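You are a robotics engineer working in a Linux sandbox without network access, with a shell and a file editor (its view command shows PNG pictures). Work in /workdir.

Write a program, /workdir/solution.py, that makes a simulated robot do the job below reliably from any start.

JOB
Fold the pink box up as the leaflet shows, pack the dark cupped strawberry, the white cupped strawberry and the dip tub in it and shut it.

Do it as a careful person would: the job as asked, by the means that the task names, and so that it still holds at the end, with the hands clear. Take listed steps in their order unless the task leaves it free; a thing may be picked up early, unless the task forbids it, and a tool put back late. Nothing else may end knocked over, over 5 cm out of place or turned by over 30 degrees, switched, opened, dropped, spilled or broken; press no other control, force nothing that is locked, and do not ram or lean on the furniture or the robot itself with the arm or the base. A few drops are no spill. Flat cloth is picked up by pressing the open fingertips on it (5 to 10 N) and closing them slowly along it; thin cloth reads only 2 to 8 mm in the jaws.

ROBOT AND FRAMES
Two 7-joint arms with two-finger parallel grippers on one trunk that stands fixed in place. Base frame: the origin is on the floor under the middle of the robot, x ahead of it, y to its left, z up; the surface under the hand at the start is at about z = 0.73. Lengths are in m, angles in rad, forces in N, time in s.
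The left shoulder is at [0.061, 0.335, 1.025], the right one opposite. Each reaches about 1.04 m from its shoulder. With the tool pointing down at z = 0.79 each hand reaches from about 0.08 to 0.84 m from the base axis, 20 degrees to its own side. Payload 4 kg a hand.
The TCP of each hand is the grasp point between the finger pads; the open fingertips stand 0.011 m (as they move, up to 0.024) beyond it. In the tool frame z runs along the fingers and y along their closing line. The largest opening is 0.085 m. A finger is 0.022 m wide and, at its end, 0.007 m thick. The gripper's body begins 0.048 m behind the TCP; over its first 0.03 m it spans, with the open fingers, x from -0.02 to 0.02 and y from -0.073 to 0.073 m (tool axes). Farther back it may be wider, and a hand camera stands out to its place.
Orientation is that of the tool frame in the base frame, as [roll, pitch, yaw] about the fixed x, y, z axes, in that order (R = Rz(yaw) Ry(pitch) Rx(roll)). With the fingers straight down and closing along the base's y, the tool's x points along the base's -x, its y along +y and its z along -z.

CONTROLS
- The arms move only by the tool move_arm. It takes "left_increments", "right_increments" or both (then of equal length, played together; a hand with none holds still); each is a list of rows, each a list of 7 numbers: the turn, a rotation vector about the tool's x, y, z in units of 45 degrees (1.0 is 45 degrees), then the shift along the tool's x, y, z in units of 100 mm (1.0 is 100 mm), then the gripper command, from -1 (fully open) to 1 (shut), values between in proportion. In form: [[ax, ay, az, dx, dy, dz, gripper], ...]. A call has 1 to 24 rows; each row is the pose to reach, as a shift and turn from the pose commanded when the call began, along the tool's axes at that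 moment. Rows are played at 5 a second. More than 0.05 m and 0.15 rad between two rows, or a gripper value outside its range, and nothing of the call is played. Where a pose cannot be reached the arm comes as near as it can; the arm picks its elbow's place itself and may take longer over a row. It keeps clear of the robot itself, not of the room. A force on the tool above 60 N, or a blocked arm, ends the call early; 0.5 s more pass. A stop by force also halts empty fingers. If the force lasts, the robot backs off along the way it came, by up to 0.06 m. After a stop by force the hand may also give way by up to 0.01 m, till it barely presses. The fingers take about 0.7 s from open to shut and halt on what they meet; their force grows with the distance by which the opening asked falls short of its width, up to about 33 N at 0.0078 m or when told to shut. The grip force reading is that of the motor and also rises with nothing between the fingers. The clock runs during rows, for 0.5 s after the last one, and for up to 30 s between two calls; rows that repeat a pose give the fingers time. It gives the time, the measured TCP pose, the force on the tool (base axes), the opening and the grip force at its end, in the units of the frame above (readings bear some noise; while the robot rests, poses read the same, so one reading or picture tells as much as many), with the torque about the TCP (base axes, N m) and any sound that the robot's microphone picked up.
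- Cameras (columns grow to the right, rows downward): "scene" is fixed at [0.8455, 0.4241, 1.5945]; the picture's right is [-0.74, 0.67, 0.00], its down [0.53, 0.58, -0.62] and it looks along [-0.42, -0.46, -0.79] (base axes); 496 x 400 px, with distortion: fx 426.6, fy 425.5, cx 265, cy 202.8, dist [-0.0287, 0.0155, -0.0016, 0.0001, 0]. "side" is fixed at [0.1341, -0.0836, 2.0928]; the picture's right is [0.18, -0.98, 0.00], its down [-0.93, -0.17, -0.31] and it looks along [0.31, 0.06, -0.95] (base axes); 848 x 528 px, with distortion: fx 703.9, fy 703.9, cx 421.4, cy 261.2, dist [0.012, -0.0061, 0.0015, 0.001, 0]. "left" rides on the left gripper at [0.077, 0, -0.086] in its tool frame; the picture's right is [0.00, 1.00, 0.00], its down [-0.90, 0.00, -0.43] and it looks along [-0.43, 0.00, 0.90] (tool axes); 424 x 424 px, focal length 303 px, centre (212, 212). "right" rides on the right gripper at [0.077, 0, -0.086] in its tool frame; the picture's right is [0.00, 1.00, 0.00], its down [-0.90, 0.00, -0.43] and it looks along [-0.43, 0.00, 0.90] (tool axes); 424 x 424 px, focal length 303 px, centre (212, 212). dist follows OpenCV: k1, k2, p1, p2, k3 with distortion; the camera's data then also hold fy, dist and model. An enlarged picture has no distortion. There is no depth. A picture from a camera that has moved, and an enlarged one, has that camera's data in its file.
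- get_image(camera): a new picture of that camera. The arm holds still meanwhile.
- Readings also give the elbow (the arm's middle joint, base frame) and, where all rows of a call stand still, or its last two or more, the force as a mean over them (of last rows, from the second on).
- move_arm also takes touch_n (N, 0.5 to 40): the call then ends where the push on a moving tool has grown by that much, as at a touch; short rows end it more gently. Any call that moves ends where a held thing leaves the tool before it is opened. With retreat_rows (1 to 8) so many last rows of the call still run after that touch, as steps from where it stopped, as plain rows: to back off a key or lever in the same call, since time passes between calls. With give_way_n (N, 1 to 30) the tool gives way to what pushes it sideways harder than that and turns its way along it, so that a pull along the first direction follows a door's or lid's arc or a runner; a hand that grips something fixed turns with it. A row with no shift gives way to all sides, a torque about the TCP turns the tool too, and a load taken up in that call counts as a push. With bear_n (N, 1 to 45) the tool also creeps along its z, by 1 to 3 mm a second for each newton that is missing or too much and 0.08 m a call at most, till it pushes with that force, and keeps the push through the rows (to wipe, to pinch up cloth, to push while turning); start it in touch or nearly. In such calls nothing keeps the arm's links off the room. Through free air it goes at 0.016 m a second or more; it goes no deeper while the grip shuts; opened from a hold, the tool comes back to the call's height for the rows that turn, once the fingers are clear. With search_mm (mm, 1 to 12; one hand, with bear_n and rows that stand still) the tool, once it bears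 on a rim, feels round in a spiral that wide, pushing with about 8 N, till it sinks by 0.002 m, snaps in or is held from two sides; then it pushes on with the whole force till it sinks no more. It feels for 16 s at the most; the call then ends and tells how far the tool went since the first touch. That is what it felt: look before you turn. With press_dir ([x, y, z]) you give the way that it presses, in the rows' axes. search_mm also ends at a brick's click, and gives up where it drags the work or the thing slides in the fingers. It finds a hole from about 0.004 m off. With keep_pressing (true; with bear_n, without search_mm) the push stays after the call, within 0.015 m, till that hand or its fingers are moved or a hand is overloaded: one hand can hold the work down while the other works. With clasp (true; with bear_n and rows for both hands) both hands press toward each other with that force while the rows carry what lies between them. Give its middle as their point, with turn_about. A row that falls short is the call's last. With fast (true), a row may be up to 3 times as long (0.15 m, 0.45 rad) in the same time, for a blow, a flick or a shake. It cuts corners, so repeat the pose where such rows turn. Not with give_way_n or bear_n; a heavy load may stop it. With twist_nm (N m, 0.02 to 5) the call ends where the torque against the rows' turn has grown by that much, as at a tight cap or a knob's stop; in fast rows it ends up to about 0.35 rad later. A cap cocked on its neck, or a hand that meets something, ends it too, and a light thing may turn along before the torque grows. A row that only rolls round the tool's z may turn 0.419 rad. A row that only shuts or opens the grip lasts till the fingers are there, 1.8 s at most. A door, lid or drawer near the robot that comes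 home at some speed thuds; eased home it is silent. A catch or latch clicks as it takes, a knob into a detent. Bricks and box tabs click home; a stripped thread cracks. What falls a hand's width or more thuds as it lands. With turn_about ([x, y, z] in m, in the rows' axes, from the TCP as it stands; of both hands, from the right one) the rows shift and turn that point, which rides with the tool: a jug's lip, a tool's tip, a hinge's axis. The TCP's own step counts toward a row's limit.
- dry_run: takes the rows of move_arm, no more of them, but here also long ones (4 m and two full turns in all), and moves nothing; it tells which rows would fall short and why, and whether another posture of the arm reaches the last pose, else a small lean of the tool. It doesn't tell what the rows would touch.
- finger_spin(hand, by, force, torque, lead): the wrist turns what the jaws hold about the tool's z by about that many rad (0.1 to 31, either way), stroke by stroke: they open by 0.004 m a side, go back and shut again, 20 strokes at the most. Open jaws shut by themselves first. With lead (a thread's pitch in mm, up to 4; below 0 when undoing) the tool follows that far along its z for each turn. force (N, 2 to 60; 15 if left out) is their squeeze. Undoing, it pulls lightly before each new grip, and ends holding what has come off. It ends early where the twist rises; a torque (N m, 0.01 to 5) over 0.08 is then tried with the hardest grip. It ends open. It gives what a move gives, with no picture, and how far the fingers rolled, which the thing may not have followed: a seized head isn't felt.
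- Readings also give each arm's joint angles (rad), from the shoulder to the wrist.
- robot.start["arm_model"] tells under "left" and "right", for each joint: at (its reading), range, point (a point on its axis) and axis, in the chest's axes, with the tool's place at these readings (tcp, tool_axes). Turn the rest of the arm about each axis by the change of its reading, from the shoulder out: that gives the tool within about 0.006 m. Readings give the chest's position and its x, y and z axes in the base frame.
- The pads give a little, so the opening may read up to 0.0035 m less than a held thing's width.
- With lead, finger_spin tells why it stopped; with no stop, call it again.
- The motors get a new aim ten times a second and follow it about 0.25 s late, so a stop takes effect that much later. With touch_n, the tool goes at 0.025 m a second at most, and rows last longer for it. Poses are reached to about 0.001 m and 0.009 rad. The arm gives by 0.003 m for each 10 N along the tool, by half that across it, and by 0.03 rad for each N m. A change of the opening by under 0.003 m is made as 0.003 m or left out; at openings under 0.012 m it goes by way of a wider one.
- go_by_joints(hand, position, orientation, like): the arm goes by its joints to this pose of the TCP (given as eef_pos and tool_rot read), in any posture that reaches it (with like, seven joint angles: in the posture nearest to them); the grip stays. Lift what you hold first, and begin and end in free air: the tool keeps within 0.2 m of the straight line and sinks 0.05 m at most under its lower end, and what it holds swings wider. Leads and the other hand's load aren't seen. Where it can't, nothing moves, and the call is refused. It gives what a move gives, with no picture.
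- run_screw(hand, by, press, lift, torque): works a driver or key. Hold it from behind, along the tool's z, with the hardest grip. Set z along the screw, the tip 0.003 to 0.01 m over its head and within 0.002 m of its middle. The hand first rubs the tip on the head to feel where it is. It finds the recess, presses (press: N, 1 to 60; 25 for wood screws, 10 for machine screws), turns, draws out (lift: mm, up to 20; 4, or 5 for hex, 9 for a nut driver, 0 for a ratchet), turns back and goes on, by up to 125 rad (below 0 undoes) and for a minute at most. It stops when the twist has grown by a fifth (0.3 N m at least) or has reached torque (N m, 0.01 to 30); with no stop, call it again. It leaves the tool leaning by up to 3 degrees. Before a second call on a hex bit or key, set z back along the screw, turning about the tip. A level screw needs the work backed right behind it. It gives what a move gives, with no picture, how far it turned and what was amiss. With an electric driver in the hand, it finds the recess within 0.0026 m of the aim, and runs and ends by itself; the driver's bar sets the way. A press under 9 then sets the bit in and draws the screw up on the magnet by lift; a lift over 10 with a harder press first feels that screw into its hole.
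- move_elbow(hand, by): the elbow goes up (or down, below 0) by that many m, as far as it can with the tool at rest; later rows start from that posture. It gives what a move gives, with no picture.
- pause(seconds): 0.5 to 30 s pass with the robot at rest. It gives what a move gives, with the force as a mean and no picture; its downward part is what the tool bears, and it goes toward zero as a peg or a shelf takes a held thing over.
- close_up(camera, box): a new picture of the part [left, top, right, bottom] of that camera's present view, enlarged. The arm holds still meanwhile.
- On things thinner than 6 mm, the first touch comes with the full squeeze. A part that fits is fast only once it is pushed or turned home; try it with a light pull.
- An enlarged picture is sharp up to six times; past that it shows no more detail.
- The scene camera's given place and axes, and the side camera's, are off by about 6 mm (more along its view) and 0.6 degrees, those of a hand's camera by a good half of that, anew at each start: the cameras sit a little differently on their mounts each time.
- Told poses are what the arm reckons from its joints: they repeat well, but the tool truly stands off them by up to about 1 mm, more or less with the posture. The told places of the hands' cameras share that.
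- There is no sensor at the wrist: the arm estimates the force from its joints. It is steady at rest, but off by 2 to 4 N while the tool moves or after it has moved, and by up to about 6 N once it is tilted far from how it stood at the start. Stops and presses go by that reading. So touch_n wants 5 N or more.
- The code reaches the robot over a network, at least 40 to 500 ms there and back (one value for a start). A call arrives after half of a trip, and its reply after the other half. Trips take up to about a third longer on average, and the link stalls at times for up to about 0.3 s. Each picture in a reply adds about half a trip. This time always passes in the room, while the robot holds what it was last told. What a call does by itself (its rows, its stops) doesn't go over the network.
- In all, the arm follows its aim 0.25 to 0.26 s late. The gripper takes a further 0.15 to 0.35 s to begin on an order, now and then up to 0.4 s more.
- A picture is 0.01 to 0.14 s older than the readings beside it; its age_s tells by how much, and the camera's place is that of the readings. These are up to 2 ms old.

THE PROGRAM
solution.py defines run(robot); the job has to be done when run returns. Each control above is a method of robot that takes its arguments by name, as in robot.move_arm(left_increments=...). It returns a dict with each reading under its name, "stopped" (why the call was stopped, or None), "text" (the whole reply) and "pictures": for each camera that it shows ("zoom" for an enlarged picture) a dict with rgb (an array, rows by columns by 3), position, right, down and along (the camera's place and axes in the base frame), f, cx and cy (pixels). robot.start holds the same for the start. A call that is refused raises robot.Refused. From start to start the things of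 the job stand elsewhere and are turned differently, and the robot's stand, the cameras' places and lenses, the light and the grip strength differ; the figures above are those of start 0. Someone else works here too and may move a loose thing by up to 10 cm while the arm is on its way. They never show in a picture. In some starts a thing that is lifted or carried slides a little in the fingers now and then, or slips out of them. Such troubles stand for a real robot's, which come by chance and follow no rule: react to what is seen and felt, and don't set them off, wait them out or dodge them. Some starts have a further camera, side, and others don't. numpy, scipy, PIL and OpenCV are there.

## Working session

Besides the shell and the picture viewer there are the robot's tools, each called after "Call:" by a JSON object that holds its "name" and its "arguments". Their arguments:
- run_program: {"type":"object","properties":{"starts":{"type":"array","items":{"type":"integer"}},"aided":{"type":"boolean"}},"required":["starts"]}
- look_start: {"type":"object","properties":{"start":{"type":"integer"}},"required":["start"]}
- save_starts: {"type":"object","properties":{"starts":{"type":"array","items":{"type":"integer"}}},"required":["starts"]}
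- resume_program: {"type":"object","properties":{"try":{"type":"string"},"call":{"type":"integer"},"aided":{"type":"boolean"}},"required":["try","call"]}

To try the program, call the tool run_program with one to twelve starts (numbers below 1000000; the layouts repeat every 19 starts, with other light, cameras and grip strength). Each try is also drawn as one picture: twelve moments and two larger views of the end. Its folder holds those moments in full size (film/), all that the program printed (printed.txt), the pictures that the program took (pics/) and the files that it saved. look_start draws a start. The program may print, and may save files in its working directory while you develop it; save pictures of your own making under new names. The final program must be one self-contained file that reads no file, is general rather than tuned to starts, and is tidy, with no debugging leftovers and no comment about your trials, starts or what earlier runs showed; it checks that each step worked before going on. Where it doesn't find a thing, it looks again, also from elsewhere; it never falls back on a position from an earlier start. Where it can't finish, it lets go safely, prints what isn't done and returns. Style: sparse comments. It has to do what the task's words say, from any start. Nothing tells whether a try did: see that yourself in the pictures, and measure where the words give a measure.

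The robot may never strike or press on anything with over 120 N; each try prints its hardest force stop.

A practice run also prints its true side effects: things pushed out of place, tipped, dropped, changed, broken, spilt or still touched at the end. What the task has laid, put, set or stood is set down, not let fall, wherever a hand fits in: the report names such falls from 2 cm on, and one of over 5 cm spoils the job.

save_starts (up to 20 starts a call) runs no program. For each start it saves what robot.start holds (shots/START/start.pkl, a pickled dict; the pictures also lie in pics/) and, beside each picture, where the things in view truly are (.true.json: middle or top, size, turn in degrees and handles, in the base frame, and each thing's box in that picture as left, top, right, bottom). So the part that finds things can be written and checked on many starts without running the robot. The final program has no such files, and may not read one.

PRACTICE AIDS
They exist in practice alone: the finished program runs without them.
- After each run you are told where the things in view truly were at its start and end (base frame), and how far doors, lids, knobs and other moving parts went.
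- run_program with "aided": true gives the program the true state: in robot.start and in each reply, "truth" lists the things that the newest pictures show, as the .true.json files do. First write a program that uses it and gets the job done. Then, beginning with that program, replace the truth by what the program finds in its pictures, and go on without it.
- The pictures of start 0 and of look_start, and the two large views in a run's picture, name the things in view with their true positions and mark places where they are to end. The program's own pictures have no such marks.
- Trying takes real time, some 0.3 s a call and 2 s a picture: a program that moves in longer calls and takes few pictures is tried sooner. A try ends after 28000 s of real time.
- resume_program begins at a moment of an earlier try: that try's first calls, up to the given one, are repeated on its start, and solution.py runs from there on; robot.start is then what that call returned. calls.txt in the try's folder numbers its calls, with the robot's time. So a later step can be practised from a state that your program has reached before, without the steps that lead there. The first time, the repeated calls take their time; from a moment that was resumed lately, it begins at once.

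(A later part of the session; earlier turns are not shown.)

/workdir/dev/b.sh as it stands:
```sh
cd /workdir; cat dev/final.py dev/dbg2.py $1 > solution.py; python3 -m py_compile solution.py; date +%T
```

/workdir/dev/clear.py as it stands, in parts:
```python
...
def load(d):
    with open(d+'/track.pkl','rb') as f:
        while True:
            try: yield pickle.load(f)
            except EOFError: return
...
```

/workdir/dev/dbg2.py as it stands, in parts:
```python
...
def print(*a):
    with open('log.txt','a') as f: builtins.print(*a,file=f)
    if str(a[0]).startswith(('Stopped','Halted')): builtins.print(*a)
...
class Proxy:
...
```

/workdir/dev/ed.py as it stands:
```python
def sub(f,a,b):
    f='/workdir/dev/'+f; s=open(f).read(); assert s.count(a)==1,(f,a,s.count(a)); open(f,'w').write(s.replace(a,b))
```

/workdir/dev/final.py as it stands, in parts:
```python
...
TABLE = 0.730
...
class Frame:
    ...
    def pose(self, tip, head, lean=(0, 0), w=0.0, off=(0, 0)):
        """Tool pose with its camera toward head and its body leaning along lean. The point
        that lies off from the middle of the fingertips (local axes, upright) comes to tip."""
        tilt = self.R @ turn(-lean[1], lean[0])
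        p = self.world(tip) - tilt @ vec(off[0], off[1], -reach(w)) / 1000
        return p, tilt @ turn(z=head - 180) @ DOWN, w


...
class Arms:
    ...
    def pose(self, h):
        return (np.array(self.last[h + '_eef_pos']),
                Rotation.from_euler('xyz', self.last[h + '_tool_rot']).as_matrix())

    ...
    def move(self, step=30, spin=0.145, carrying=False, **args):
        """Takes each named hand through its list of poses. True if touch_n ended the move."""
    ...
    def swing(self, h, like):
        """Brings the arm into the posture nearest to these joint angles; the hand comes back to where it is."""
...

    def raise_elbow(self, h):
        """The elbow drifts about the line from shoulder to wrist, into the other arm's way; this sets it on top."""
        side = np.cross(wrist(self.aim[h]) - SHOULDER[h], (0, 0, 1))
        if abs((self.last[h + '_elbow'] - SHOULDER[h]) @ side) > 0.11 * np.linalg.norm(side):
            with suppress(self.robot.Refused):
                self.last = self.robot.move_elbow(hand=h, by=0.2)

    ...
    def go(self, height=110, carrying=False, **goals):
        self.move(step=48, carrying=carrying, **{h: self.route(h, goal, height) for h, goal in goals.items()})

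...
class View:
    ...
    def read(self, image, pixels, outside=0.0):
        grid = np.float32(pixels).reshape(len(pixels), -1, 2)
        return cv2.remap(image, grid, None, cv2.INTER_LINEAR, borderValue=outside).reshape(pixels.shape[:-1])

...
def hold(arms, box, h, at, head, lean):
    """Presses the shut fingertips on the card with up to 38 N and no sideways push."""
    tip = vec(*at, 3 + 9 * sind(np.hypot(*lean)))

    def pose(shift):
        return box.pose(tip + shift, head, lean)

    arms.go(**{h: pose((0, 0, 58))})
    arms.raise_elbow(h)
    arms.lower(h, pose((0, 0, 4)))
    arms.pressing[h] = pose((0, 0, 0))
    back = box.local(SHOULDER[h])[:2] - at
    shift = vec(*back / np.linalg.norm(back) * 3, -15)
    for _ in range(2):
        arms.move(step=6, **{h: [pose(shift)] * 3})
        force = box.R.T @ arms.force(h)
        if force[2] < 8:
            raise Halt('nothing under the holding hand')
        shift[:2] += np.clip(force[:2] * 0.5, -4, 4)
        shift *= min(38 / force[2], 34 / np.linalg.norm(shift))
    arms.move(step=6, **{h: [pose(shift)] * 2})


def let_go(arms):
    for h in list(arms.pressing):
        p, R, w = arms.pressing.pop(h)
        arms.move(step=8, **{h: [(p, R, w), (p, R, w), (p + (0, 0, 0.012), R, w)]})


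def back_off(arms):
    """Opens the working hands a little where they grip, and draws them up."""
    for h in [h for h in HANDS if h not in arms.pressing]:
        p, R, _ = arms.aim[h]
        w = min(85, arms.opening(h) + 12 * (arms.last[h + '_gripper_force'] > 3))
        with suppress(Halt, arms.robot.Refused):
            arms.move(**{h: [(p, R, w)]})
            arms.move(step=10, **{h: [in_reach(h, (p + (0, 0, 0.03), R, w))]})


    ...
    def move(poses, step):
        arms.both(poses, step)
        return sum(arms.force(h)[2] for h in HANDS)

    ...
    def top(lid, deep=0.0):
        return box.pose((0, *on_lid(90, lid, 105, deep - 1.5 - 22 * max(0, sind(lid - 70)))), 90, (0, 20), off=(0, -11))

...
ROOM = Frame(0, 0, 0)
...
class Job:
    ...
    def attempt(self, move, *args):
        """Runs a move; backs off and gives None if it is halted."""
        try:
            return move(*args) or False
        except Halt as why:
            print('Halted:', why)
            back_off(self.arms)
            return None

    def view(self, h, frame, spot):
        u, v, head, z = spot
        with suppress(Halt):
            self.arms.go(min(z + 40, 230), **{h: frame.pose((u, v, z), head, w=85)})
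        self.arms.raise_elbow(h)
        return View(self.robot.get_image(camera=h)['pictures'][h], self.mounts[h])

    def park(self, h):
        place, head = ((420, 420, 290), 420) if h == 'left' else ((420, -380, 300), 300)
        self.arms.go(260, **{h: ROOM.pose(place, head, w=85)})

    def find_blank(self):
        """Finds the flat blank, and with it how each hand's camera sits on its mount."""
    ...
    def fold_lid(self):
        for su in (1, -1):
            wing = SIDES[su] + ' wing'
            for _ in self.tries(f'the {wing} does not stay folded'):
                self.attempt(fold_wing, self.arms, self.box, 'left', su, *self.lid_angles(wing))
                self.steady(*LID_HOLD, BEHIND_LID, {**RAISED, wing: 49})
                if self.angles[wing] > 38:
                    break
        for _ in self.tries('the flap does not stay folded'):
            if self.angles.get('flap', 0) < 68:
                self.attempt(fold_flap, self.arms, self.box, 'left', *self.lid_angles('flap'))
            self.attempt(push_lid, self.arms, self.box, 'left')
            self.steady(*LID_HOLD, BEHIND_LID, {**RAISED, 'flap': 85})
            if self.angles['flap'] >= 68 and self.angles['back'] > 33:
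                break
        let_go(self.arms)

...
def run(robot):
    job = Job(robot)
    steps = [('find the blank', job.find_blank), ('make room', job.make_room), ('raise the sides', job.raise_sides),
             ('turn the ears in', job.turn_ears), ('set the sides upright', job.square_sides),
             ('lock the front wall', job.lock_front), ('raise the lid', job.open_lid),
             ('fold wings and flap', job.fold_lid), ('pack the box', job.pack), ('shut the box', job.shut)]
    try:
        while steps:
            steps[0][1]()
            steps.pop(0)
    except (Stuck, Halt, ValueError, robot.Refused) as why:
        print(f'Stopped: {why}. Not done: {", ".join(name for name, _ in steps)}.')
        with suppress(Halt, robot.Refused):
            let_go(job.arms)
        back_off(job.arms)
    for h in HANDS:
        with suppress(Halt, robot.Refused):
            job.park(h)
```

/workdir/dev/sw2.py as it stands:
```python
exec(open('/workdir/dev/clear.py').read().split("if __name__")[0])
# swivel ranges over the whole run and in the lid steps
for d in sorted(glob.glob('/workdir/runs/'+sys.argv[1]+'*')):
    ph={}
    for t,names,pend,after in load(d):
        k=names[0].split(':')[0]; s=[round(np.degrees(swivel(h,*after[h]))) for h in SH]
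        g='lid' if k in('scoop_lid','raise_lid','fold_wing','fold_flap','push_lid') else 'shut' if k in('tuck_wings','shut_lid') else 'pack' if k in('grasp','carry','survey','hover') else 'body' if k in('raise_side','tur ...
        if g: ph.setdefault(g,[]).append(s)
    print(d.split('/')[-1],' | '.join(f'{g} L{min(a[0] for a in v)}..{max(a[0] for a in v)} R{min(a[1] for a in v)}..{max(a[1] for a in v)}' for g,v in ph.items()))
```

Call:
{"name": "run_program", "arguments": {"starts": [571913,9508], "aided": true}}

```text
start 571913: the program ran to its end; ended at 704 s after 329 calls; force stops 0; side effects: none; picture: runs/090_start571913/film.png
truly, at the start (base frame, m): pink box middle [0.445, -0.084, 0.731], turned -12.0 degrees; dark cupped strawberry middle [0.453, -0.358, 0.752], turned -9.0 degrees; pink box inside top [0.445, -0.082, 0.733], turned -12.0 degrees; white cupped strawberry middle [0.384, -0.347, 0.752], turned -9.0 degrees; dip tub middle [0.315, -0.336, 0.749], turned -99.0 degrees; pink box left back ear middle [0.353, 0.039, 0.731], turned to 0.0 degrees (shut 90.0, open 0.0); pink box left side middle [0.332, -0.059, 0.731], turned to 0.0 degrees (shut 90.0, open 0.0); pink box back wall middle [0.467, 0.015, 0.731], turned to -0.0 degrees (shut 90.0, open 0.0); pink box left lid wing middle [0.385, 0.135, 0.731], turned to 0.0 degrees (shut 90.0, open 0.0); order tray middle [0.384, -0.347, 0.735], turned -99.0 degrees; pink box lid middle [0.487, 0.109, 0.731], turned to 0.0 degrees (shut 90.0, open 0.0); pink box left front ear middle [0.31, -0.159, 0.731], turned to -0.0 degrees (shut 90.0, open 0.0); pink box front wall middle [0.423, -0.183, 0.731], turned to -0.0 degrees (shut 90.0, open 0.0); pink box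 inner wall middle [0.411, -0.237, 0.731], turned to 0.0 degrees (shut 90.0, open 0.0); pink box right back ear middle [0.58, -0.01, 0.731], turned to 0.0 degrees (shut 90.0, open 0.0); pink box wall top middle [0.417, -0.21, 0.731], turned to -0.0 degrees (shut 90.0, open 0.0)
truly, at the end (base frame, m): pink box middle [0.425, -0.081, 0.731], turned -9.0 degrees; dark cupped strawberry middle [0.477, -0.076, 0.751], turned 80.0 degrees; pink box inside top [0.425, -0.08, 0.733], turned -9.0 degrees; white cupped strawberry middle [0.377, -0.06, 0.751], turned 78.0 degrees; order tray middle [0.384, -0.347, 0.735], turned -99.0 degrees; pink box wall top middle [0.414, -0.154, 0.78], turned to 93.4 degrees (shut 90.0, open 0.0); pink box front wall middle [0.413, -0.157, 0.756], turned to 89.4 degrees (shut 90.0, open 0.0); pink box right front ear middle [0.475, -0.163, 0.755], turned to 89.6 degrees (shut 90.0, open 0.0); pink box inner wall middle [0.415, -0.15, 0.756], turned to 85.8 degrees (shut 90.0, open 0.0); pink box lid flap middle [0.415, -0.147, 0.756], turned to 89.2 degrees (shut 90.0, open 0.0); pink box left front ear middle [0.353, -0.145, 0.755], turned to 89.6 degrees (shut 90.0, open 0.0); pink box lid middle [0.426, -0.077, 0.778], turned to 91.1 degrees (shut 90.0, open 0.0); pink box right lid wing middle [0.512, -0.093, 0.76], turned to 88.0 degrees (shut 90.0, open 0.0); pink box right side middle [0.515, -0.095, 0.756], turned to 91.0 degrees (shut 90.0, open 0.0); pink box left lid wing middle [0.339, -0.066, 0.76], turned to 88.0 degrees (shut 90.0, open 0.0); pink box left side middle [0.335, -0.068, 0.756], turned to 91.1 degrees (shut 90.0, open 0.0)
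truly, parts that move: pink box left back ear turns from 90 (shut) to 0 (open) degrees: 0 at the start, -76.2 to 160.6 on the way, 91.2 at the end; pink box left side turns from 90 (shut) to 0 (open) degrees: 0 at the start, 0 to 160.2 on the way, 91.1 at the end; pink box back wall turns from 90 (shut) to 0 (open) degrees: -0 at the start, -0 to 90.5 on the way, 90.5 at the end; pink box left lid wing turns from 90 (shut) to 0 (open) degrees: 0 at the start, -0.3 to 111.3 on the way, 88 at the end; pink box lid turns from 90 (shut) to 0 (open) degrees: 0 at the start, -0.4 to 91.1 on the way, 91.1 at the end; pink box left front ear turns from 90 (shut) to 0 (open) degrees: -0 at the start, -76.3 to 159.1 on the way, 89.6 at the end; pink box front wall turns from 90 (shut) to 0 (open) degrees: -0 at the start, -0 to 90.5 on the way, 89.4 at the end; pink box inner wall turns from 90 (shut) to 0 (open) degrees: 0 at the start, -1.5 to 109.6 on the way, 85.8 at the end
Halted: out of reach, approached as far as the arm can: row 1 (row 1: the arm would meet the other arm; short by 0.011 m and 0.052 rad)
Halted: out of reach, approached as far as the arm can: row 20 (row 20: the arm would meet the other arm; short by 0.013 m and 0.052 rad)
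Halted: out of reach, approached as far as the arm can: row 20 (row 20: the arm would meet the other arm; short by 0.015 m and 0.07 rad)

start 9508: the program ran to its end; ended at 730 s after 301 calls; force stops 0; side effects: none; picture: runs/090_start9508/film.png
truly, at the start (base frame, m): pink box middle [0.468, 0.02, 0.731], turned -1.0 degrees; dark cupped strawberry middle [0.559, -0.22, 0.752], turned 45.0 degrees; pink box inside top [0.468, 0.022, 0.733], turned -1.0 degrees; white cupped strawberry middle [0.509, -0.269, 0.752], turned 45.0 degrees; dip tub middle [0.461, -0.319, 0.749], turned -45.0 degrees; order tray middle [0.51, -0.27, 0.735], turned -45.0 degrees; pink box left side middle [0.352, 0.021, 0.731], turned to -0.0 degrees (shut 90.0, open 0.0); pink box left back ear middle [0.353, 0.122, 0.731], turned to 0.0 degrees (shut 90.0, open 0.0); pink box left front ear middle [0.351, -0.081, 0.731], turned to -0.0 degrees (shut 90.0, open 0.0); pink box inner wall middle [0.466, -0.136, 0.731], turned to 0.0 degrees (shut 90.0, open 0.0); pink box back wall middle [0.469, 0.121, 0.731], turned to -0.0 degrees (shut 90.0, open 0.0); pink box front wall middle [0.467, -0.081, 0.731], turned to -0.0 degrees (shut 90.0, open 0.0); pink box wall top middle [0.467, -0.109, 0.731], turned to -0.0 degrees (shut 90.0, open 0.0); pink box left lid wing middle [0.364, 0.222, 0.731], turned to 0.0 degrees (shut 90.0, open 0.0); pink box lid middle [0.47, 0.217, 0.731], turned to 0.0 degrees (shut 90.0, open 0.0); pink box right side middle [0.584, 0.019, 0.731], turned to 0.0 degrees (shut 90.0, open 0.0)
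truly, at the end (base frame, m): pink box middle [0.469, 0.012, 0.731], turned -1.0 degrees; dark cupped strawberry middle [0.52, 0.026, 0.751], turned 90.0 degrees; pink box inside top [0.469, 0.014, 0.733], turned -1.0 degrees; white cupped strawberry middle [0.419, 0.029, 0.751], turned 86.0 degrees; dip tub middle [0.469, 0.001, 0.748], turned -34.0 degrees; order tray middle [0.51, -0.27, 0.735], turned -45.0 degrees; pink box wall top middle [0.468, -0.061, 0.78], turned to 91.4 degrees (shut 90.0, open 0.0); pink box front wall middle [0.468, -0.064, 0.756], turned to 89.4 degrees (shut 90.0, open 0.0); pink box left front ear middle [0.406, -0.06, 0.755], turned to 89.6 degrees (shut 90.0, open 0.0); pink box inner wall middle [0.468, -0.057, 0.756], turned to 87.8 degrees (shut 90.0, open 0.0); pink box left back ear middle [0.407, 0.086, 0.755], turned to 91.7 degrees (shut 90.0, open 0.0); pink box back wall middle [0.47, 0.089, 0.756], turned to 90.5 degrees (shut 90.0, open 0.0); pink box lid flap middle [0.468, -0.054, 0.757], turned to 89.3 degrees (shut 90.0, open 0.0); pink box right front ear middle [0.53, -0.062, 0.755], turned to 89.6 degrees (shut 90.0, open 0.0); pink box right back ear middle [0.534, 0.084, 0.755], turned to 90.4 degrees (shut 90.0, open 0.0)
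truly, parts that move: pink box left side turns from 90 (shut) to 0 (open) degrees: -0 at the start, -0 to 159.8 on the way, 91 at the end; pink box left back ear turns from 90 (shut) to 0 (open) degrees: 0 at the start, -74.8 to 160.3 on the way, 91.7 at the end; pink box left front ear turns from 90 (shut) to 0 (open) degrees: -0 at the start, -74.9 to 158.1 on the way, 89.6 at the end; pink box inner wall turns from 90 (shut) to 0 (open) degrees: 0 at the start, -0.6 to 109.5 on the way, 87.8 at the end; pink box back wall turns from 90 (shut) to 0 (open) degrees: -0 at the start, -0 to 90.5 on the way, 90.5 at the end; pink box front wall turns from 90 (shut) to 0 (open) degrees: -0 at the start, -0 to 90.5 on the way, 89.4 at the end; pink box wall top turns from 90 (shut) to 0 (open) degrees: -0 at the start, -0 to 98.2 on the way, 91.4 at the end; pink box left lid wing turns from 90 (shut) to 0 (open) degrees: 0 at the start, -0.6 to 110.8 on the way, 88 at the end
```

```bash
cd /workdir && python3 dev/sw2.py 090; python3 dev/clear.py 090 30; grep -E "elbow|Halt|>>" runs/090_start571913/log.txt | cut -c1-230; echo; grep -E "elbow" runs/090_start9508/log.txt | cut -c1-200
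```

```text
090_start571913 body L-6..16 R-32..-12 | lid L-39..51 R-29..-29 | pack L15..15 R-25..-15 | shut L-65..-41 R-26..-13
090_start9508 body L0..21 R-9..10 | lid L-31..32 R8..10 | pack L21..21 R-9..10 | shut L-64..-40 R-7..-1
090_start571913 roll_front 22 grip/finger t305 r24/24 | raise_lid 11 wrist/fore t384 r14/15 | back_off 11 fore/upper t430 r1/1
090_start9508 roll_front 23 grip/finger t325 r24/24
   elbow left 19.1 21.5 48 -> 13 moved [0.4 0.  0.3] q [ 1.1  0.8  1.2  1.7 -0.8  1.2 -1. ] [ 0.7  0.6  0.4  1.7 -0.3  0.9 -1.5] None F [-0.2, -1.5, -0.4]
   elbow right 35.8 38.0 -45 -> -16 moved [-0.3 -0.1 -0.4] q [-2.  -0.7 -1.9  1.9 -0.8  1.1 -1.3] [-2.4 -0.4 -2.6  1.9 -0.3  0.8 -1.8] None F [-0.7, 1.3, -0.1]
   elbow right 95.7 97.0 -24 -> -15 moved [ 0.1  0.1 -0.1] q [-2.5 -0.6 -2.5  2.1 -1.3  0.9 -0.8] [-2.7 -0.6 -2.7  2.1 -1.2  0.7 -0.8] None F [0.6, 0.5, 0.0]
   elbow right 139.9 141.2 -23 -> -15 moved [-0.2  0.   0. ] q [-2.5 -0.6 -2.5  2.2 -1.3  0.9 -0.7] [-2.7 -0.6 -2.7  2.2 -1.2  0.7 -0.8] None F [0.2, 1.2, -0.1]
   elbow right 189.1 190.6 -28 -> -17 moved [0.1 0.1 0.2] q [-2.  -0.4 -2.1  1.8 -0.4  1.1 -1.6] [-2.3 -0.3 -2.5  1.9 -0.2  1.  -1.8] None F [0.1, 0.9, 0.1]
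   elbow right 218.7 220.2 -28 -> -16 moved [-0.2 -0.4 -0.2] q [-2.  -0.4 -2.1  1.8 -0.4  1.1 -1.6] [-2.3 -0.3 -2.5  1.9 -0.2  1.  -1.8] None F [-0.1, -0.5, 38.3]
   elbow right 238.4 240.6 -29 -> -9 moved [0.6 0.  0.6] q [-2.  -0.4 -2.1  1.8 -0.4  1.1 -1.6] [-2.6 -0.3 -2.8  1.9 -0.1  1.  -2. ] None F [0.0, -0.1, 38.3]
   elbow right 293.0 295.5 -46 -> -13 moved [ 0.3 -0.2  0.3] q [-1.9 -0.6 -1.7  1.8 -0.7  1.3 -1.4] [-2.4 -0.3 -2.6  1.8 -0.2  1.  -1.9] None F [0.1, 0.9, 38.6]
   >> 326.8 heard: click, click
   elbow right 332.1 334.3 -34 -> -12 moved [0.3 0.5 0.3] q [-2.  -0.5 -2.   1.8 -0.5  1.2 -1.5] [-2.4 -0.3 -2.7  1.9 -0.2  1.  -1.9] None F [0.2, 1.1, 38.7]
   elbow right 342.3 343.6 -25 -> -15 moved [-0.6  0.5  0.6] q [-2.6 -0.7 -2.5  1.9 -1.1  1.1 -1. ] [-2.7 -0.7 -2.7  1.9 -0.9  0.9 -1.1] None F [0.0, 0.9, -0.7]
   >> 384.0 left hand out of reach, approached as far as the arm can: row 14 (row 14: the arm would meet the other arm; sh
   >> 384.8 left hand out of reach, approached as far as the arm can: row 1 (row 1: the arm would meet the other arm; shor
Halted: out of reach, approached as far as the arm can: row 1 (row 1: the arm would meet the other arm; short by 0.011 m and 0.052 rad)
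   >> 407.2 left hand out of reach, approached as far as the arm can: row 20 (row 20: the arm would meet the other arm; sh
Halted: out of reach, approached as far as the arm can: row 20 (row 20: the arm would meet the other arm; short by 0.013 m and 0.052 rad)
   >> 428.4 left hand out of reach, approached as far as the arm can: row 20 (row 20: the arm would meet the other arm; sh
Halted: out of reach, approached as far as the arm can: row 20 (row 20: the arm would meet the other arm; short by 0.015 m and 0.07 rad)
   elbow left 533.1 535.1 38 -> 15 moved [ 0.3  0.2 -0.4] q [ 1.1  0.5  1.3  1.6 -0.5  1.4 -1.1] [ 0.7  0.3  0.7  1.6 -0.2  1.3 -1.4] None F [-1.7, -0.7, 37.5]
   elbow right 540.4 542.0 -32 -> -18 moved [ 0.   0.  -0.2] q [-2.  -0.5 -2.1  1.7 -0.5  1.2 -1.8] [-2.2 -0.4 -2.5  1.7 -0.3  1.1 -2. ] None F [-0.3, 1.8, -1.1]
   elbow right 551.6 552.9 -25 -> -16 moved [0.  0.1 0.2] q [-2.7 -0.6 -2.4  2.  -0.6  0.8 -1.1] [-2.9 -0.6 -2.7  2.  -0.4  0.7 -1.3] None F [-0.3, 1.0, -0.4]
   >> 568.2 stopped in row 1 (right hand): the force on the tool changed by as much as was asked; the commanded pose now l
   elbow right 575.0 577.4 -34 -> -8 moved [ 0.  -0.2 -0.2] q [-1.9 -0.6 -2.1  1.7 -0.5  1.2 -1.7] [-2.5 -0.4 -2.9  1.7 -0.1  1.1 -2.1] None F [-0.2, 0.7, -0.8]
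   elbow right 607.1 609.4 -34 -> -8 moved [-0.1  0.1  0.2] q [-1.9 -0.6 -2.1  1.7 -0.5  1.2 -1.7] [-2.5 -0.4 -2.9  1.7 -0.1  1.1 -2.1] None F [-0.1, 0.4, -0.7]
   >> 630.9 stopped in row 1 (right hand): the force on the tool changed by as much as was asked; the commanded pose now l
   elbow right 637.6 640.3 -38 -> -5 moved [-0.2  0.1 -0.4] q [-1.9 -0.6 -2.   1.7 -0.6  1.2 -1.7] [-2.6 -0.4 -3.   1.7 -0.   1.  -2.2] None F [-0.5, 0.3, -0.1]
   >> 662.9 stopped in row 4 (left hand): the held thing left the tool; the commanded pose is now the measured one
   elbow right 672.1 673.8 -26 -> -13 moved [0.  0.5 0.2] q [-2.1 -0.4 -2.2  1.8 -0.4  1.1 -1.7] [-2.4 -0.3 -2.7  1.8 -0.2  1.  -1.9] None F [-0.2, -0.1, -0.9]
   elbow left 694.0 696.2 -36 -> -7 moved [ 0.  -0.1 -0.4] q [-0.   0.7 -1.   1.6  0.6  1.1 -2.5] [ 0.4  0.5 -0.2  1.7  0.1  1.  -2.1] None F [-0.3, -0.3, -0.8]

   elbow left 25.5 27.6 34 -> 15 moved [0.4 0.2 0.7] q [ 0.9  0.6  1.1  1.9 -0.7  1.  -1.1] [ 0.6  0.5  0.5  1.9 -0.3  0.9 -1.5] None F [0.7, -1.2, -0.6]
   elbow right 38.7 40.7 29 -> 11 moved [-0.2  0.2  0.1] q [ 0.   0.6 -0.8  1.5  0.5  1.2  0.2] [ 0.3  0.5 -0.3  1.6  0.2  1.1  0.5] None F [0.6, -0.5, 1.2]
   elbow left 719.0 721.6 -35 -> -6 moved [ 0.1 -0.5  0.1] q [-0.3  0.7 -1.   1.7  0.6  1.1 -2.5] [ 0.2  0.5 -0.2  1.7  0.1  0.9 -2. ] None F [2.5, -0.3, -0.5]
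```

```bash
cd /workdir && python3 - <<'EOF'
import pickle,glob,numpy as np
np.set_printoptions(precision=2,suppress=True,linewidth=200)
fs=sorted(glob.glob('shots/*/start.pkl'),key=lambda f:int(f.split('/')[1]))
for f in fs:
    s=pickle.load(open(f,'rb')); n=int(f.split('/')[1])
    print(n,n%19,'L',np.array(s['left_joint angles']),np.array(s['left_eef_pos']),'R',np.array(s['right_joint angles']),np.array(s['right_eef_pos']))
for j in s['arm_model']['right']['joints'] if 'joints' in s['arm_model']['right'] else s['arm_model']['right'].items(): print(j)
EOF
```

```text
0 0 L [ 0.24  0.38 -0.43  1.42  0.15  1.38  2.47] [0.45 0.1  1.05] R [ 0.52  0.38  1.01  1.48 -0.32  1.46 -2.64] [ 0.48 -0.4   1.07]
1 1 L [ 0.35  0.5  -0.38  1.49  0.2   1.19  2.38] [0.46 0.06 0.97] R [ 0.56  0.55  1.    1.5  -0.47  1.35 -2.66] [ 0.53 -0.35  1.  ]
2 2 L [ 0.81  0.46 -0.05  1.5   0.02  1.18  2.27] [ 0.38 -0.03  0.97] R [ 0.29  0.38  0.82  1.63 -0.29  1.26 -2.56] [ 0.47 -0.45  1.01]
3 3 L [ 0.05  0.59 -0.63  1.31  0.34  1.34  2.47] [0.53 0.13 1.  ] R [-0.44  0.46 -0.96  1.48  0.38  1.41  2.6 ] [ 0.48 -0.25  1.04]
4 4 L [ 0.78  0.35  0.01  1.55 -0.    1.24  2.37] [0.38 0.02 1.01] R [ 0.3   0.21  0.81  1.68 -0.15  1.32 -2.61] [ 0.41 -0.46  1.05]
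5 5 L [ 0.18  0.4  -0.51  1.45  0.2   1.34  2.44] [0.45 0.1  1.03] R [-0.62  0.4  -1.02  1.61  0.35  1.33  2.69] [ 0.46 -0.29  1.03]
6 6 L [ 0.05  0.49 -0.47  1.37  0.22  1.33  2.62] [0.52 0.17 1.02] R [ 0.5   0.71  1.2   1.44 -0.67  1.43 -2.44] [ 0.55 -0.4   0.98]
7 7 L [-0.03  0.58 -0.69  1.37  0.37  1.33  2.47] [0.52 0.15 1.  ] R [ 0.45  0.69  1.19  1.4  -0.64  1.47 -2.42] [ 0.55 -0.42  1.  ]
8 8 L [ 0.13  0.56 -0.5   1.25  0.26  1.39  2.53] [0.53 0.12 1.02] R [-0.68  0.37 -1.02  1.64  0.32  1.31  2.75] [ 0.45 -0.31  1.03]
9 9 L [ 0.29  0.39 -0.38  1.35  0.14  1.43  2.47] [0.45 0.09 1.06] R [-0.74  0.61 -1.46  1.53  0.61  1.54  2.43] [ 0.46 -0.29  1.06]
10 10 L [ 0.23  0.42 -0.5   1.41  0.2   1.36  2.41] [0.45 0.09 1.04] R [ 0.44  0.48  1.02  1.53 -0.41  1.37 -2.53] [ 0.5  -0.42  1.02]
11 11 L [-0.1   0.53 -0.62  1.53  0.32  1.19  2.57] [0.51 0.19 0.97] R [-0.51  0.55 -0.91  1.48  0.44  1.32  2.71] [ 0.52 -0.31  1.  ]
12 12 L [ 0.27  0.62 -0.41  1.17  0.24  1.4   2.49] [0.54 0.08 1.01] R [ 0.56  0.49  1.2   1.46 -0.45  1.5  -2.51] [ 0.49 -0.41  1.06]
13 13 L [ 0.7   0.51 -0.28  1.42  0.14  1.23  2.14] [ 0.37 -0.05  0.98] R [-0.02  0.2   0.63  1.91 -0.13  1.07 -2.43] [ 0.36 -0.51  0.98]
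14 14 L [ 0.77  0.36 -0.01  1.54  0.    1.24  2.36] [0.38 0.02 1.01] R [ 0.22  0.4   0.83  1.49 -0.3   1.39 -2.51] [ 0.48 -0.47  1.04]
15 15 L [ 0.21  0.63 -0.48  1.23  0.28  1.34  2.47] [0.54 0.09 0.99] R [-0.52  0.43 -1.01  1.46  0.36  1.45  2.64] [ 0.47 -0.27  1.06]
16 16 L [ 0.31  0.4  -0.38  1.33  0.15  1.44  2.45] [0.45 0.08 1.06] R [ 0.59  0.46  1.15  1.55 -0.43  1.4  -2.56] [ 0.49 -0.39  1.03]
17 17 L [-0.    0.52 -0.6   1.32  0.29  1.4   2.55] [0.52 0.16 1.03] R [ 0.55  0.51  0.91  1.52 -0.41  1.31 -2.73] [ 0.53 -0.34  1.  ]
18 18 L [ 0.26  0.38 -0.41  1.35  0.15  1.44  2.47] [0.45 0.1  1.07] R [-0.39  0.48 -0.91  1.55  0.39  1.3   2.57] [ 0.49 -0.24  1.01]
('at', [-0.39357, 0.48555, -0.91159, 1.5523, 0.39218, 1.29765, 2.57209])
('range', [[-3.05433, 3.05433], [-2.19911, 2.19911], [-3.05433, 3.05433], [0.03491, 2.53073], [-3.05433, 3.05433], [-2.04204, 2.04204], [-3.05433, 3.05433]])
('point', [[0.06, -0.33, -0.1284], [0.0579, -0.335, 0.0], [0.1462, -0.3785, 0.1861], [0.2343, -0.4108, 0.3745], [0.4007, -0.2974, 0.3206], [0.4866, -0.2423, 0.2921], [0.4864, -0.2419, 0.1246]])
('axis', [[0.0, 0.0, 1.0], [0.3835, 0.9236, 0.0], [-0.4311, 0.179, -0.8844], [-0.4108, 0.8338, 0.3689], [-0.8112, -0.5189, 0.2695], [-0.5386, 0.8426, 0.001], [0.0004, -0.001, 1.0]])
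('slides', [False, False, False, False, False, False, False])
('tcp', [0.4863, -0.2418, -0.0174])
('tool_axes', [[-1.0, 0.0007, 0.0004], [0.0007, 1.0, 0.001], [-0.0004, 0.001, -1.0]])
```

```bash
cd /workdir && grep -n "def park" -A4 dev/v2/job.py dev/v3/job.py | head -20; python3 - <<'EOF'
from PIL import Image
ims=[Image.open(f'shots/{n}/pics/000_scene.png') if __import__('os').path.exists(f'shots/{n}/pics/000_scene.png') else None for n in (13,2,5,0,4,14)]
import glob
print(glob.glob('shots/13/*'),glob.glob('shots/13/pics/*'))
W=Image.new('RGB',(496*3,800))
for i,im in enumerate(ims):
    if im: W.paste(im.convert('RGB').resize((496,400)),(496*(i%3),400*(i//3)))
W.save('view/lay.png')
EOF
```

```text
dev/v2/job.py:51:    def park(self, h):
dev/v2/job.py-52-        self.arms.go(260, **{h: ROOM.pose((420, 420, 290), 420, w=85) if h == 'left' else ROOM.pose((420, -300, 280), 300, w=85)})
dev/v2/job.py-53-
dev/v2/job.py-54-    def find_blank(self):
dev/v2/job.py-55-        """Finds the flat blank, and with it how each hand's camera sits on its mount."""
--
dev/v3/job.py:52:    def park(self, h):
dev/v3/job.py-53-        self.arms.go(260, **{h: ROOM.pose((420, 420, 290), 420, w=85) if h == 'left' else ROOM.pose((420, -380, 300), 300, w=85)})
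dev/v3/job.py-54-
dev/v3/job.py-55-    def find_blank(self):
dev/v3/job.py-56-        """Finds the flat blank, and with it how each hand's camera sits on its mount."""
['shots/13/start.pkl', 'shots/13/pics'] ['shots/13/pics/000_scene.png', 'shots/13/pics/000_left.json', 'shots/13/pics/000_left.png', 'shots/13/pics/000_side.true.json', 'shots/13/pics/000_scene.json', 'shots/13/pics/000_scene.true.json', 'shots/13/pics/000_right.true.json', 'shots/13/pics/000_right.png', 'shots/13/pics/000_left.true.json', 'shots/13/pics/000_side.json', 'shots/13/pics/000_right.json', 'shots/13/pics/000_side.png']
```

View /workdir/view/lay.png

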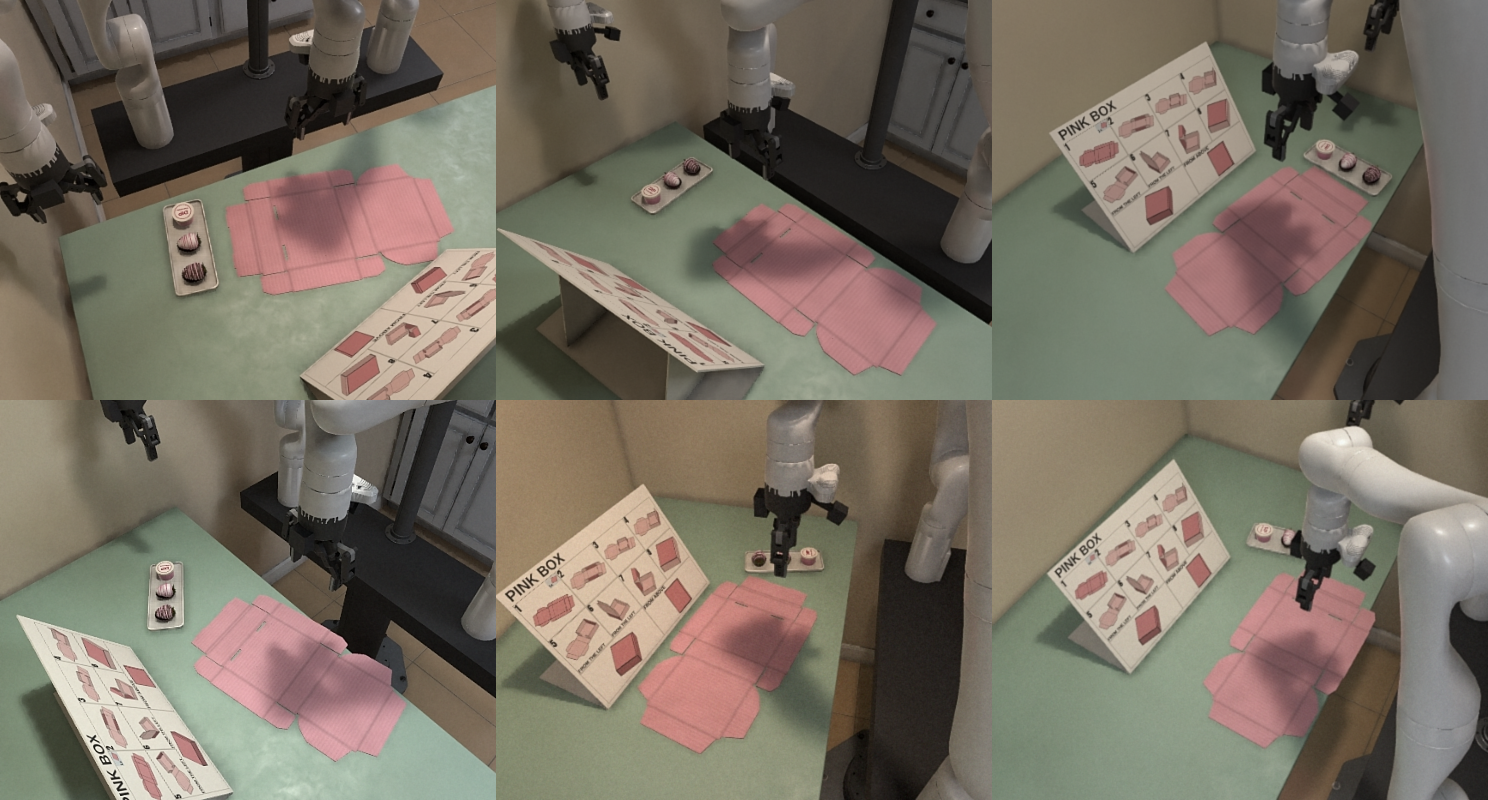

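```bash
cd /workdir && python3 - <<'EOF'
import sys; sys.path.insert(0,'dev')
from ed import sub
sub('final.py','''    def raise_elbow(self, h):
        """The elbow drifts about the line from shoulder to wrist, into the other arm's way; this sets it on top."""
        side''','''    def straighten(self, h):
        """Puts the elbow back on top, out of the other arm's way, and turns back a shoulder that has flipped over."""
        q = self.last[h + '_joint angles']
        if q[1] < 0 and abs(q[2]) > np.pi / 2 and self.aim[h][0][2] > TABLE + 0.25:
            self.swing(h, [q[0] % (2 * np.pi) - np.pi, -q[1], q[2] % (2 * np.pi) - np.pi, *q[3:]])
        side''')
sub('final.py','''    arms.raise_elbow(h)
    arms.lower''','''    arms.straighten(h)
    arms.lower''')
sub('final.py','''        self.arms.raise_elbow(h)
''','''        self.arms.straighten(h)
''')
sub('final.py','''        self.arms.go(260, **{h: ROOM.pose(place, head, w=85)})
''','''        self.arms.go(260, **{h: ROOM.pose(place, head, w=85)})
        self.arms.straighten(h)
''')
EOF
cat >> dev/dbg2.py <<'EOF'
def _gj(s,**k):
    h=k['hand']; b=dict(s.a.last)
    try: r=s.r.go_by_joints(**k)
    except s.r.Refused as e: print('   joints REFUSED',h,b['time'],np.array(b[h+'_joint angles']),str(e)[:200]); raise
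    print('   joints',h,b['time'],r['time'],'q',np.array(b[h+'_joint angles']),np.array(r[h+'_joint angles']),r['stopped'])
    return r
Proxy.go_by_joints=_gj
_n2=note2
def note2(self):
    _n2(self)
    with open('q.txt','a') as f: builtins.print(self.last['time'],*np.round(np.r_[self.last['left_joint angles'],self.last['right_joint angles']],2),file=f)
EOF
cat > dev/x_park.py <<'EOF'
def run(robot):
    job=Job(robot); job.find_blank()
    builtins.print(open('log.txt').read() if __import__('os').path.exists('log.txt') else ''); builtins.print(open('q.txt').read())
EOF
sh dev/b.sh dev/x_park.py
```

```text
10:08:30
```

Call:
{"name": "run_program", "arguments": {"starts": [571913], "aided": true}}

```text
start 571913: the program ran to its end; ended at 46 s after 18 calls; force stops 0; side effects: none; picture: runs/091_start571913/film.png
truly, at the start (base frame, m): pink box middle [0.445, -0.084, 0.731], turned -12.0 degrees; dark cupped strawberry middle [0.453, -0.358, 0.752], turned -9.0 degrees; pink box inside top [0.445, -0.082, 0.733], turned -12.0 degrees; white cupped strawberry middle [0.384, -0.347, 0.752], turned -9.0 degrees; dip tub middle [0.315, -0.336, 0.749], turned -99.0 degrees; pink box left back ear middle [0.353, 0.039, 0.731], turned to 0.0 degrees (shut 90.0, open 0.0); pink box left side middle [0.332, -0.059, 0.731], turned to 0.0 degrees (shut 90.0, open 0.0); pink box back wall middle [0.467, 0.015, 0.731], turned to -0.0 degrees (shut 90.0, open 0.0); pink box left lid wing middle [0.385, 0.135, 0.731], turned to 0.0 degrees (shut 90.0, open 0.0); order tray middle [0.384, -0.347, 0.735], turned -99.0 degrees; pink box lid middle [0.487, 0.109, 0.731], turned to 0.0 degrees (shut 90.0, open 0.0); pink box left front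 ear middle [0.31, -0.159, 0.731], turned to -0.0 degrees (shut 90.0, open 0.0); pink box front wall middle [0.423, -0.183, 0.731], turned to -0.0 degrees (shut 90.0, open 0.0); pink box inner wall middle [0.411, -0.237, 0.731], turned to 0.0 degrees (shut 90.0, open 0.0); pink box right back ear middle [0.58, -0.01, 0.731], turned to 0.0 degrees (shut 90.0, open 0.0); pink box wall top middle [0.417, -0.21, 0.731], turned to -0.0 degrees (shut 90.0, open 0.0)
truly, at the end (base frame, m): pink box middle [0.445, -0.084, 0.731], turned -12.0 degrees; dark cupped strawberry middle [0.453, -0.358, 0.752], turned -9.0 degrees; pink box inside top [0.445, -0.082, 0.733], turned -12.0 degrees; white cupped strawberry middle [0.384, -0.347, 0.752], turned -9.0 degrees; dip tub middle [0.315, -0.336, 0.749], turned -99.0 degrees; pink box front wall middle [0.423, -0.183, 0.731], turned to -0.0 degrees (shut 90.0, open 0.0); pink box wall top middle [0.417, -0.21, 0.731], turned to -0.0 degrees (shut 90.0, open 0.0); pink box inner wall middle [0.411, -0.237, 0.731], turned to 0.0 degrees (shut 90.0, open 0.0); pink box left front ear middle [0.31, -0.159, 0.731], turned to -0.0 degrees (shut 90.0, open 0.0); pink box right front ear middle [0.536, -0.209, 0.731], turned to -0.0 degrees (shut 90.0, open 0.0); pink box left side middle [0.332, -0.059, 0.731], turned to 0.0 degrees (shut 90.0, open 0.0); pink box right side middle [0.558, -0.109, 0.731], turned to 0.0 degrees (shut 90.0, open 0.0); order tray middle [0.384, -0.347, 0.735], turned -99.0 degrees; pink box lid flap middle [0.507, 0.198, 0.731], turned to 0.0 degrees (shut 90.0, open 0.0); pink box lid middle [0.487, 0.109, 0.731], turned to 0.0 degrees (shut 90.0, open 0.0); pink box back wall middle [0.467, 0.015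, 0.731], turned to -0.0 degrees (shut 90.0, open 0.0)
truly, parts that move: pink box left back ear turns from 90 (shut) to 0 (open) degrees: 0 at the start, 0 to 0 on the way, 0 at the end; pink box left side turns from 90 (shut) to 0 (open) degrees: 0 at the start, 0 to 0 on the way, 0 at the end; pink box back wall turns from 90 (shut) to 0 (open) degrees: -0 at the start, -0 to -0 on the way, -0 at the end; pink box left lid wing turns from 90 (shut) to 0 (open) degrees: 0 at the start, 0 to 0 on the way, 0 at the end; pink box lid turns from 90 (shut) to 0 (open) degrees: 0 at the start, 0 to 0 on the way, 0 at the end; pink box left front ear turns from 90 (shut) to 0 (open) degrees: -0 at the start, -0 to -0 on the way, -0 at the end; pink box front wall turns from 90 (shut) to 0 (open) degrees: -0 at the start, -0 to -0 on the way, -0 at the end; pink box inner wall turns from 90 (shut) to 0 (open) degrees: 0 at the start, 0 to 0 on the way, 0 at the end
   joints right 6.4 15.3 q [-2.5 -0.3 -2.1  1.7 -0.2  1.3 -0.6] [ 0.7  0.2  1.   1.7 -0.2  1.3 -0.7] None
   elbow left 27.3 29.6 48 -> 13 moved [ 0.4 -0.3  0. ] q [ 1.1  0.8  1.2  1.7 -0.8  1.2 -1. ] [ 0.7  0.6  0.4  1.7 -0.3  0.9 -1.5] None F [0.0, 0.6, -1.4]
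   elbow right 44.0 46.1 -32 -> -10 moved [ 0.3 -0.3  1. ] q [ 1.1  0.6  1.1  2.  -0.6  1.  -1.5] [ 0.7  0.4  0.4  2.  -0.2  0.8 -1.9] None F [-1.3, 1.3, -1.4]

6.4 0.91 0.4 0.14 1.52 -0.06 1.22 2.38 -2.48 -0.27 -2.05 1.7 -0.25 1.32 -0.57
18.2 1.11 0.86 0.42 1.05 -0.33 1.3 1.05 0.7 0.21 1.04 1.74 -0.19 1.3 -0.67
21.1 0.71 0.5 0.46 1.6 -0.24 1.1 1.59 0.72 0.2 1.04 1.74 -0.18 1.29 -0.68
26.5 1.1 0.84 1.22 1.7 -0.84 1.23 -1.04 0.72 0.2 1.04 1.74 -0.18 1.29 -0.68
27.3 1.1 0.84 1.22 1.7 -0.83 1.22 -1.03 0.71 0.2 1.04 1.74 -0.18 1.29 -0.68
32.4 0.5 0.47 0.46 1.6 -0.23 1.12 -1.34 0.71 0.2 1.04 1.74 -0.18 1.29 -0.68
36.4 0.5 0.47 0.46 1.6 -0.23 1.12 -1.34 0.89 0.65 0.34 1.45 -0.24 1.08 0.51
38.8 0.5 0.47 0.46 1.6 -0.23 1.12 -1.34 0.72 0.33 0.44 1.85 -0.17 1.0 0.8
44.0 0.5 0.47 0.46 1.6 -0.23 1.12 -1.34 1.1 0.59 1.07 1.98 -0.63 0.96 -1.5
```

```bash
cd /workdir && python3 - <<'EOF'
import sys; sys.path.insert(0,'dev')
from ed import sub
sub('final.py','((420, -380, 300), 300)','((470, -380, 280), 300)')
sub('final.py','''            print('Halted:', why)
            back_off(self.arms)
''','''            print('Halted:', why)
            back_off(self.arms)
            if 'other arm' in str(why):
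                let_go(self.arms)
                back_off(self.arms)
''')
sub('final.py','''            self.attempt(push_lid, self.arms, self.box, 'left')
''','''            if self.arms.pressing:
                self.attempt(push_lid, self.arms, self.box, 'left')
''')
sub('final.py','''        arms.move(step=8, **{h: [(p, R, w), (p, R, w), (p + (0, 0, 0.012), R, w)]})
''','''        with suppress(Halt):
            arms.move(step=8, **{h: [(p, R, w), (p, R, w), (p + (0, 0, 0.012), R, w)]})
''')
sub('final.py','''        with suppress(Halt, robot.Refused):
            let_go(job.arms)
''','''        let_go(job.arms)
''')
sub('final.py','''        with suppress(Halt):
            arms.move(step=8, **{h: [(p, R, w), (p, R, w)''','''        with suppress(Halt, arms.robot.Refused):
            arms.move(step=8, **{h: [(p, R, w), (p, R, w)''')
EOF
sh dev/b.sh
```

```text
10:10:04
```

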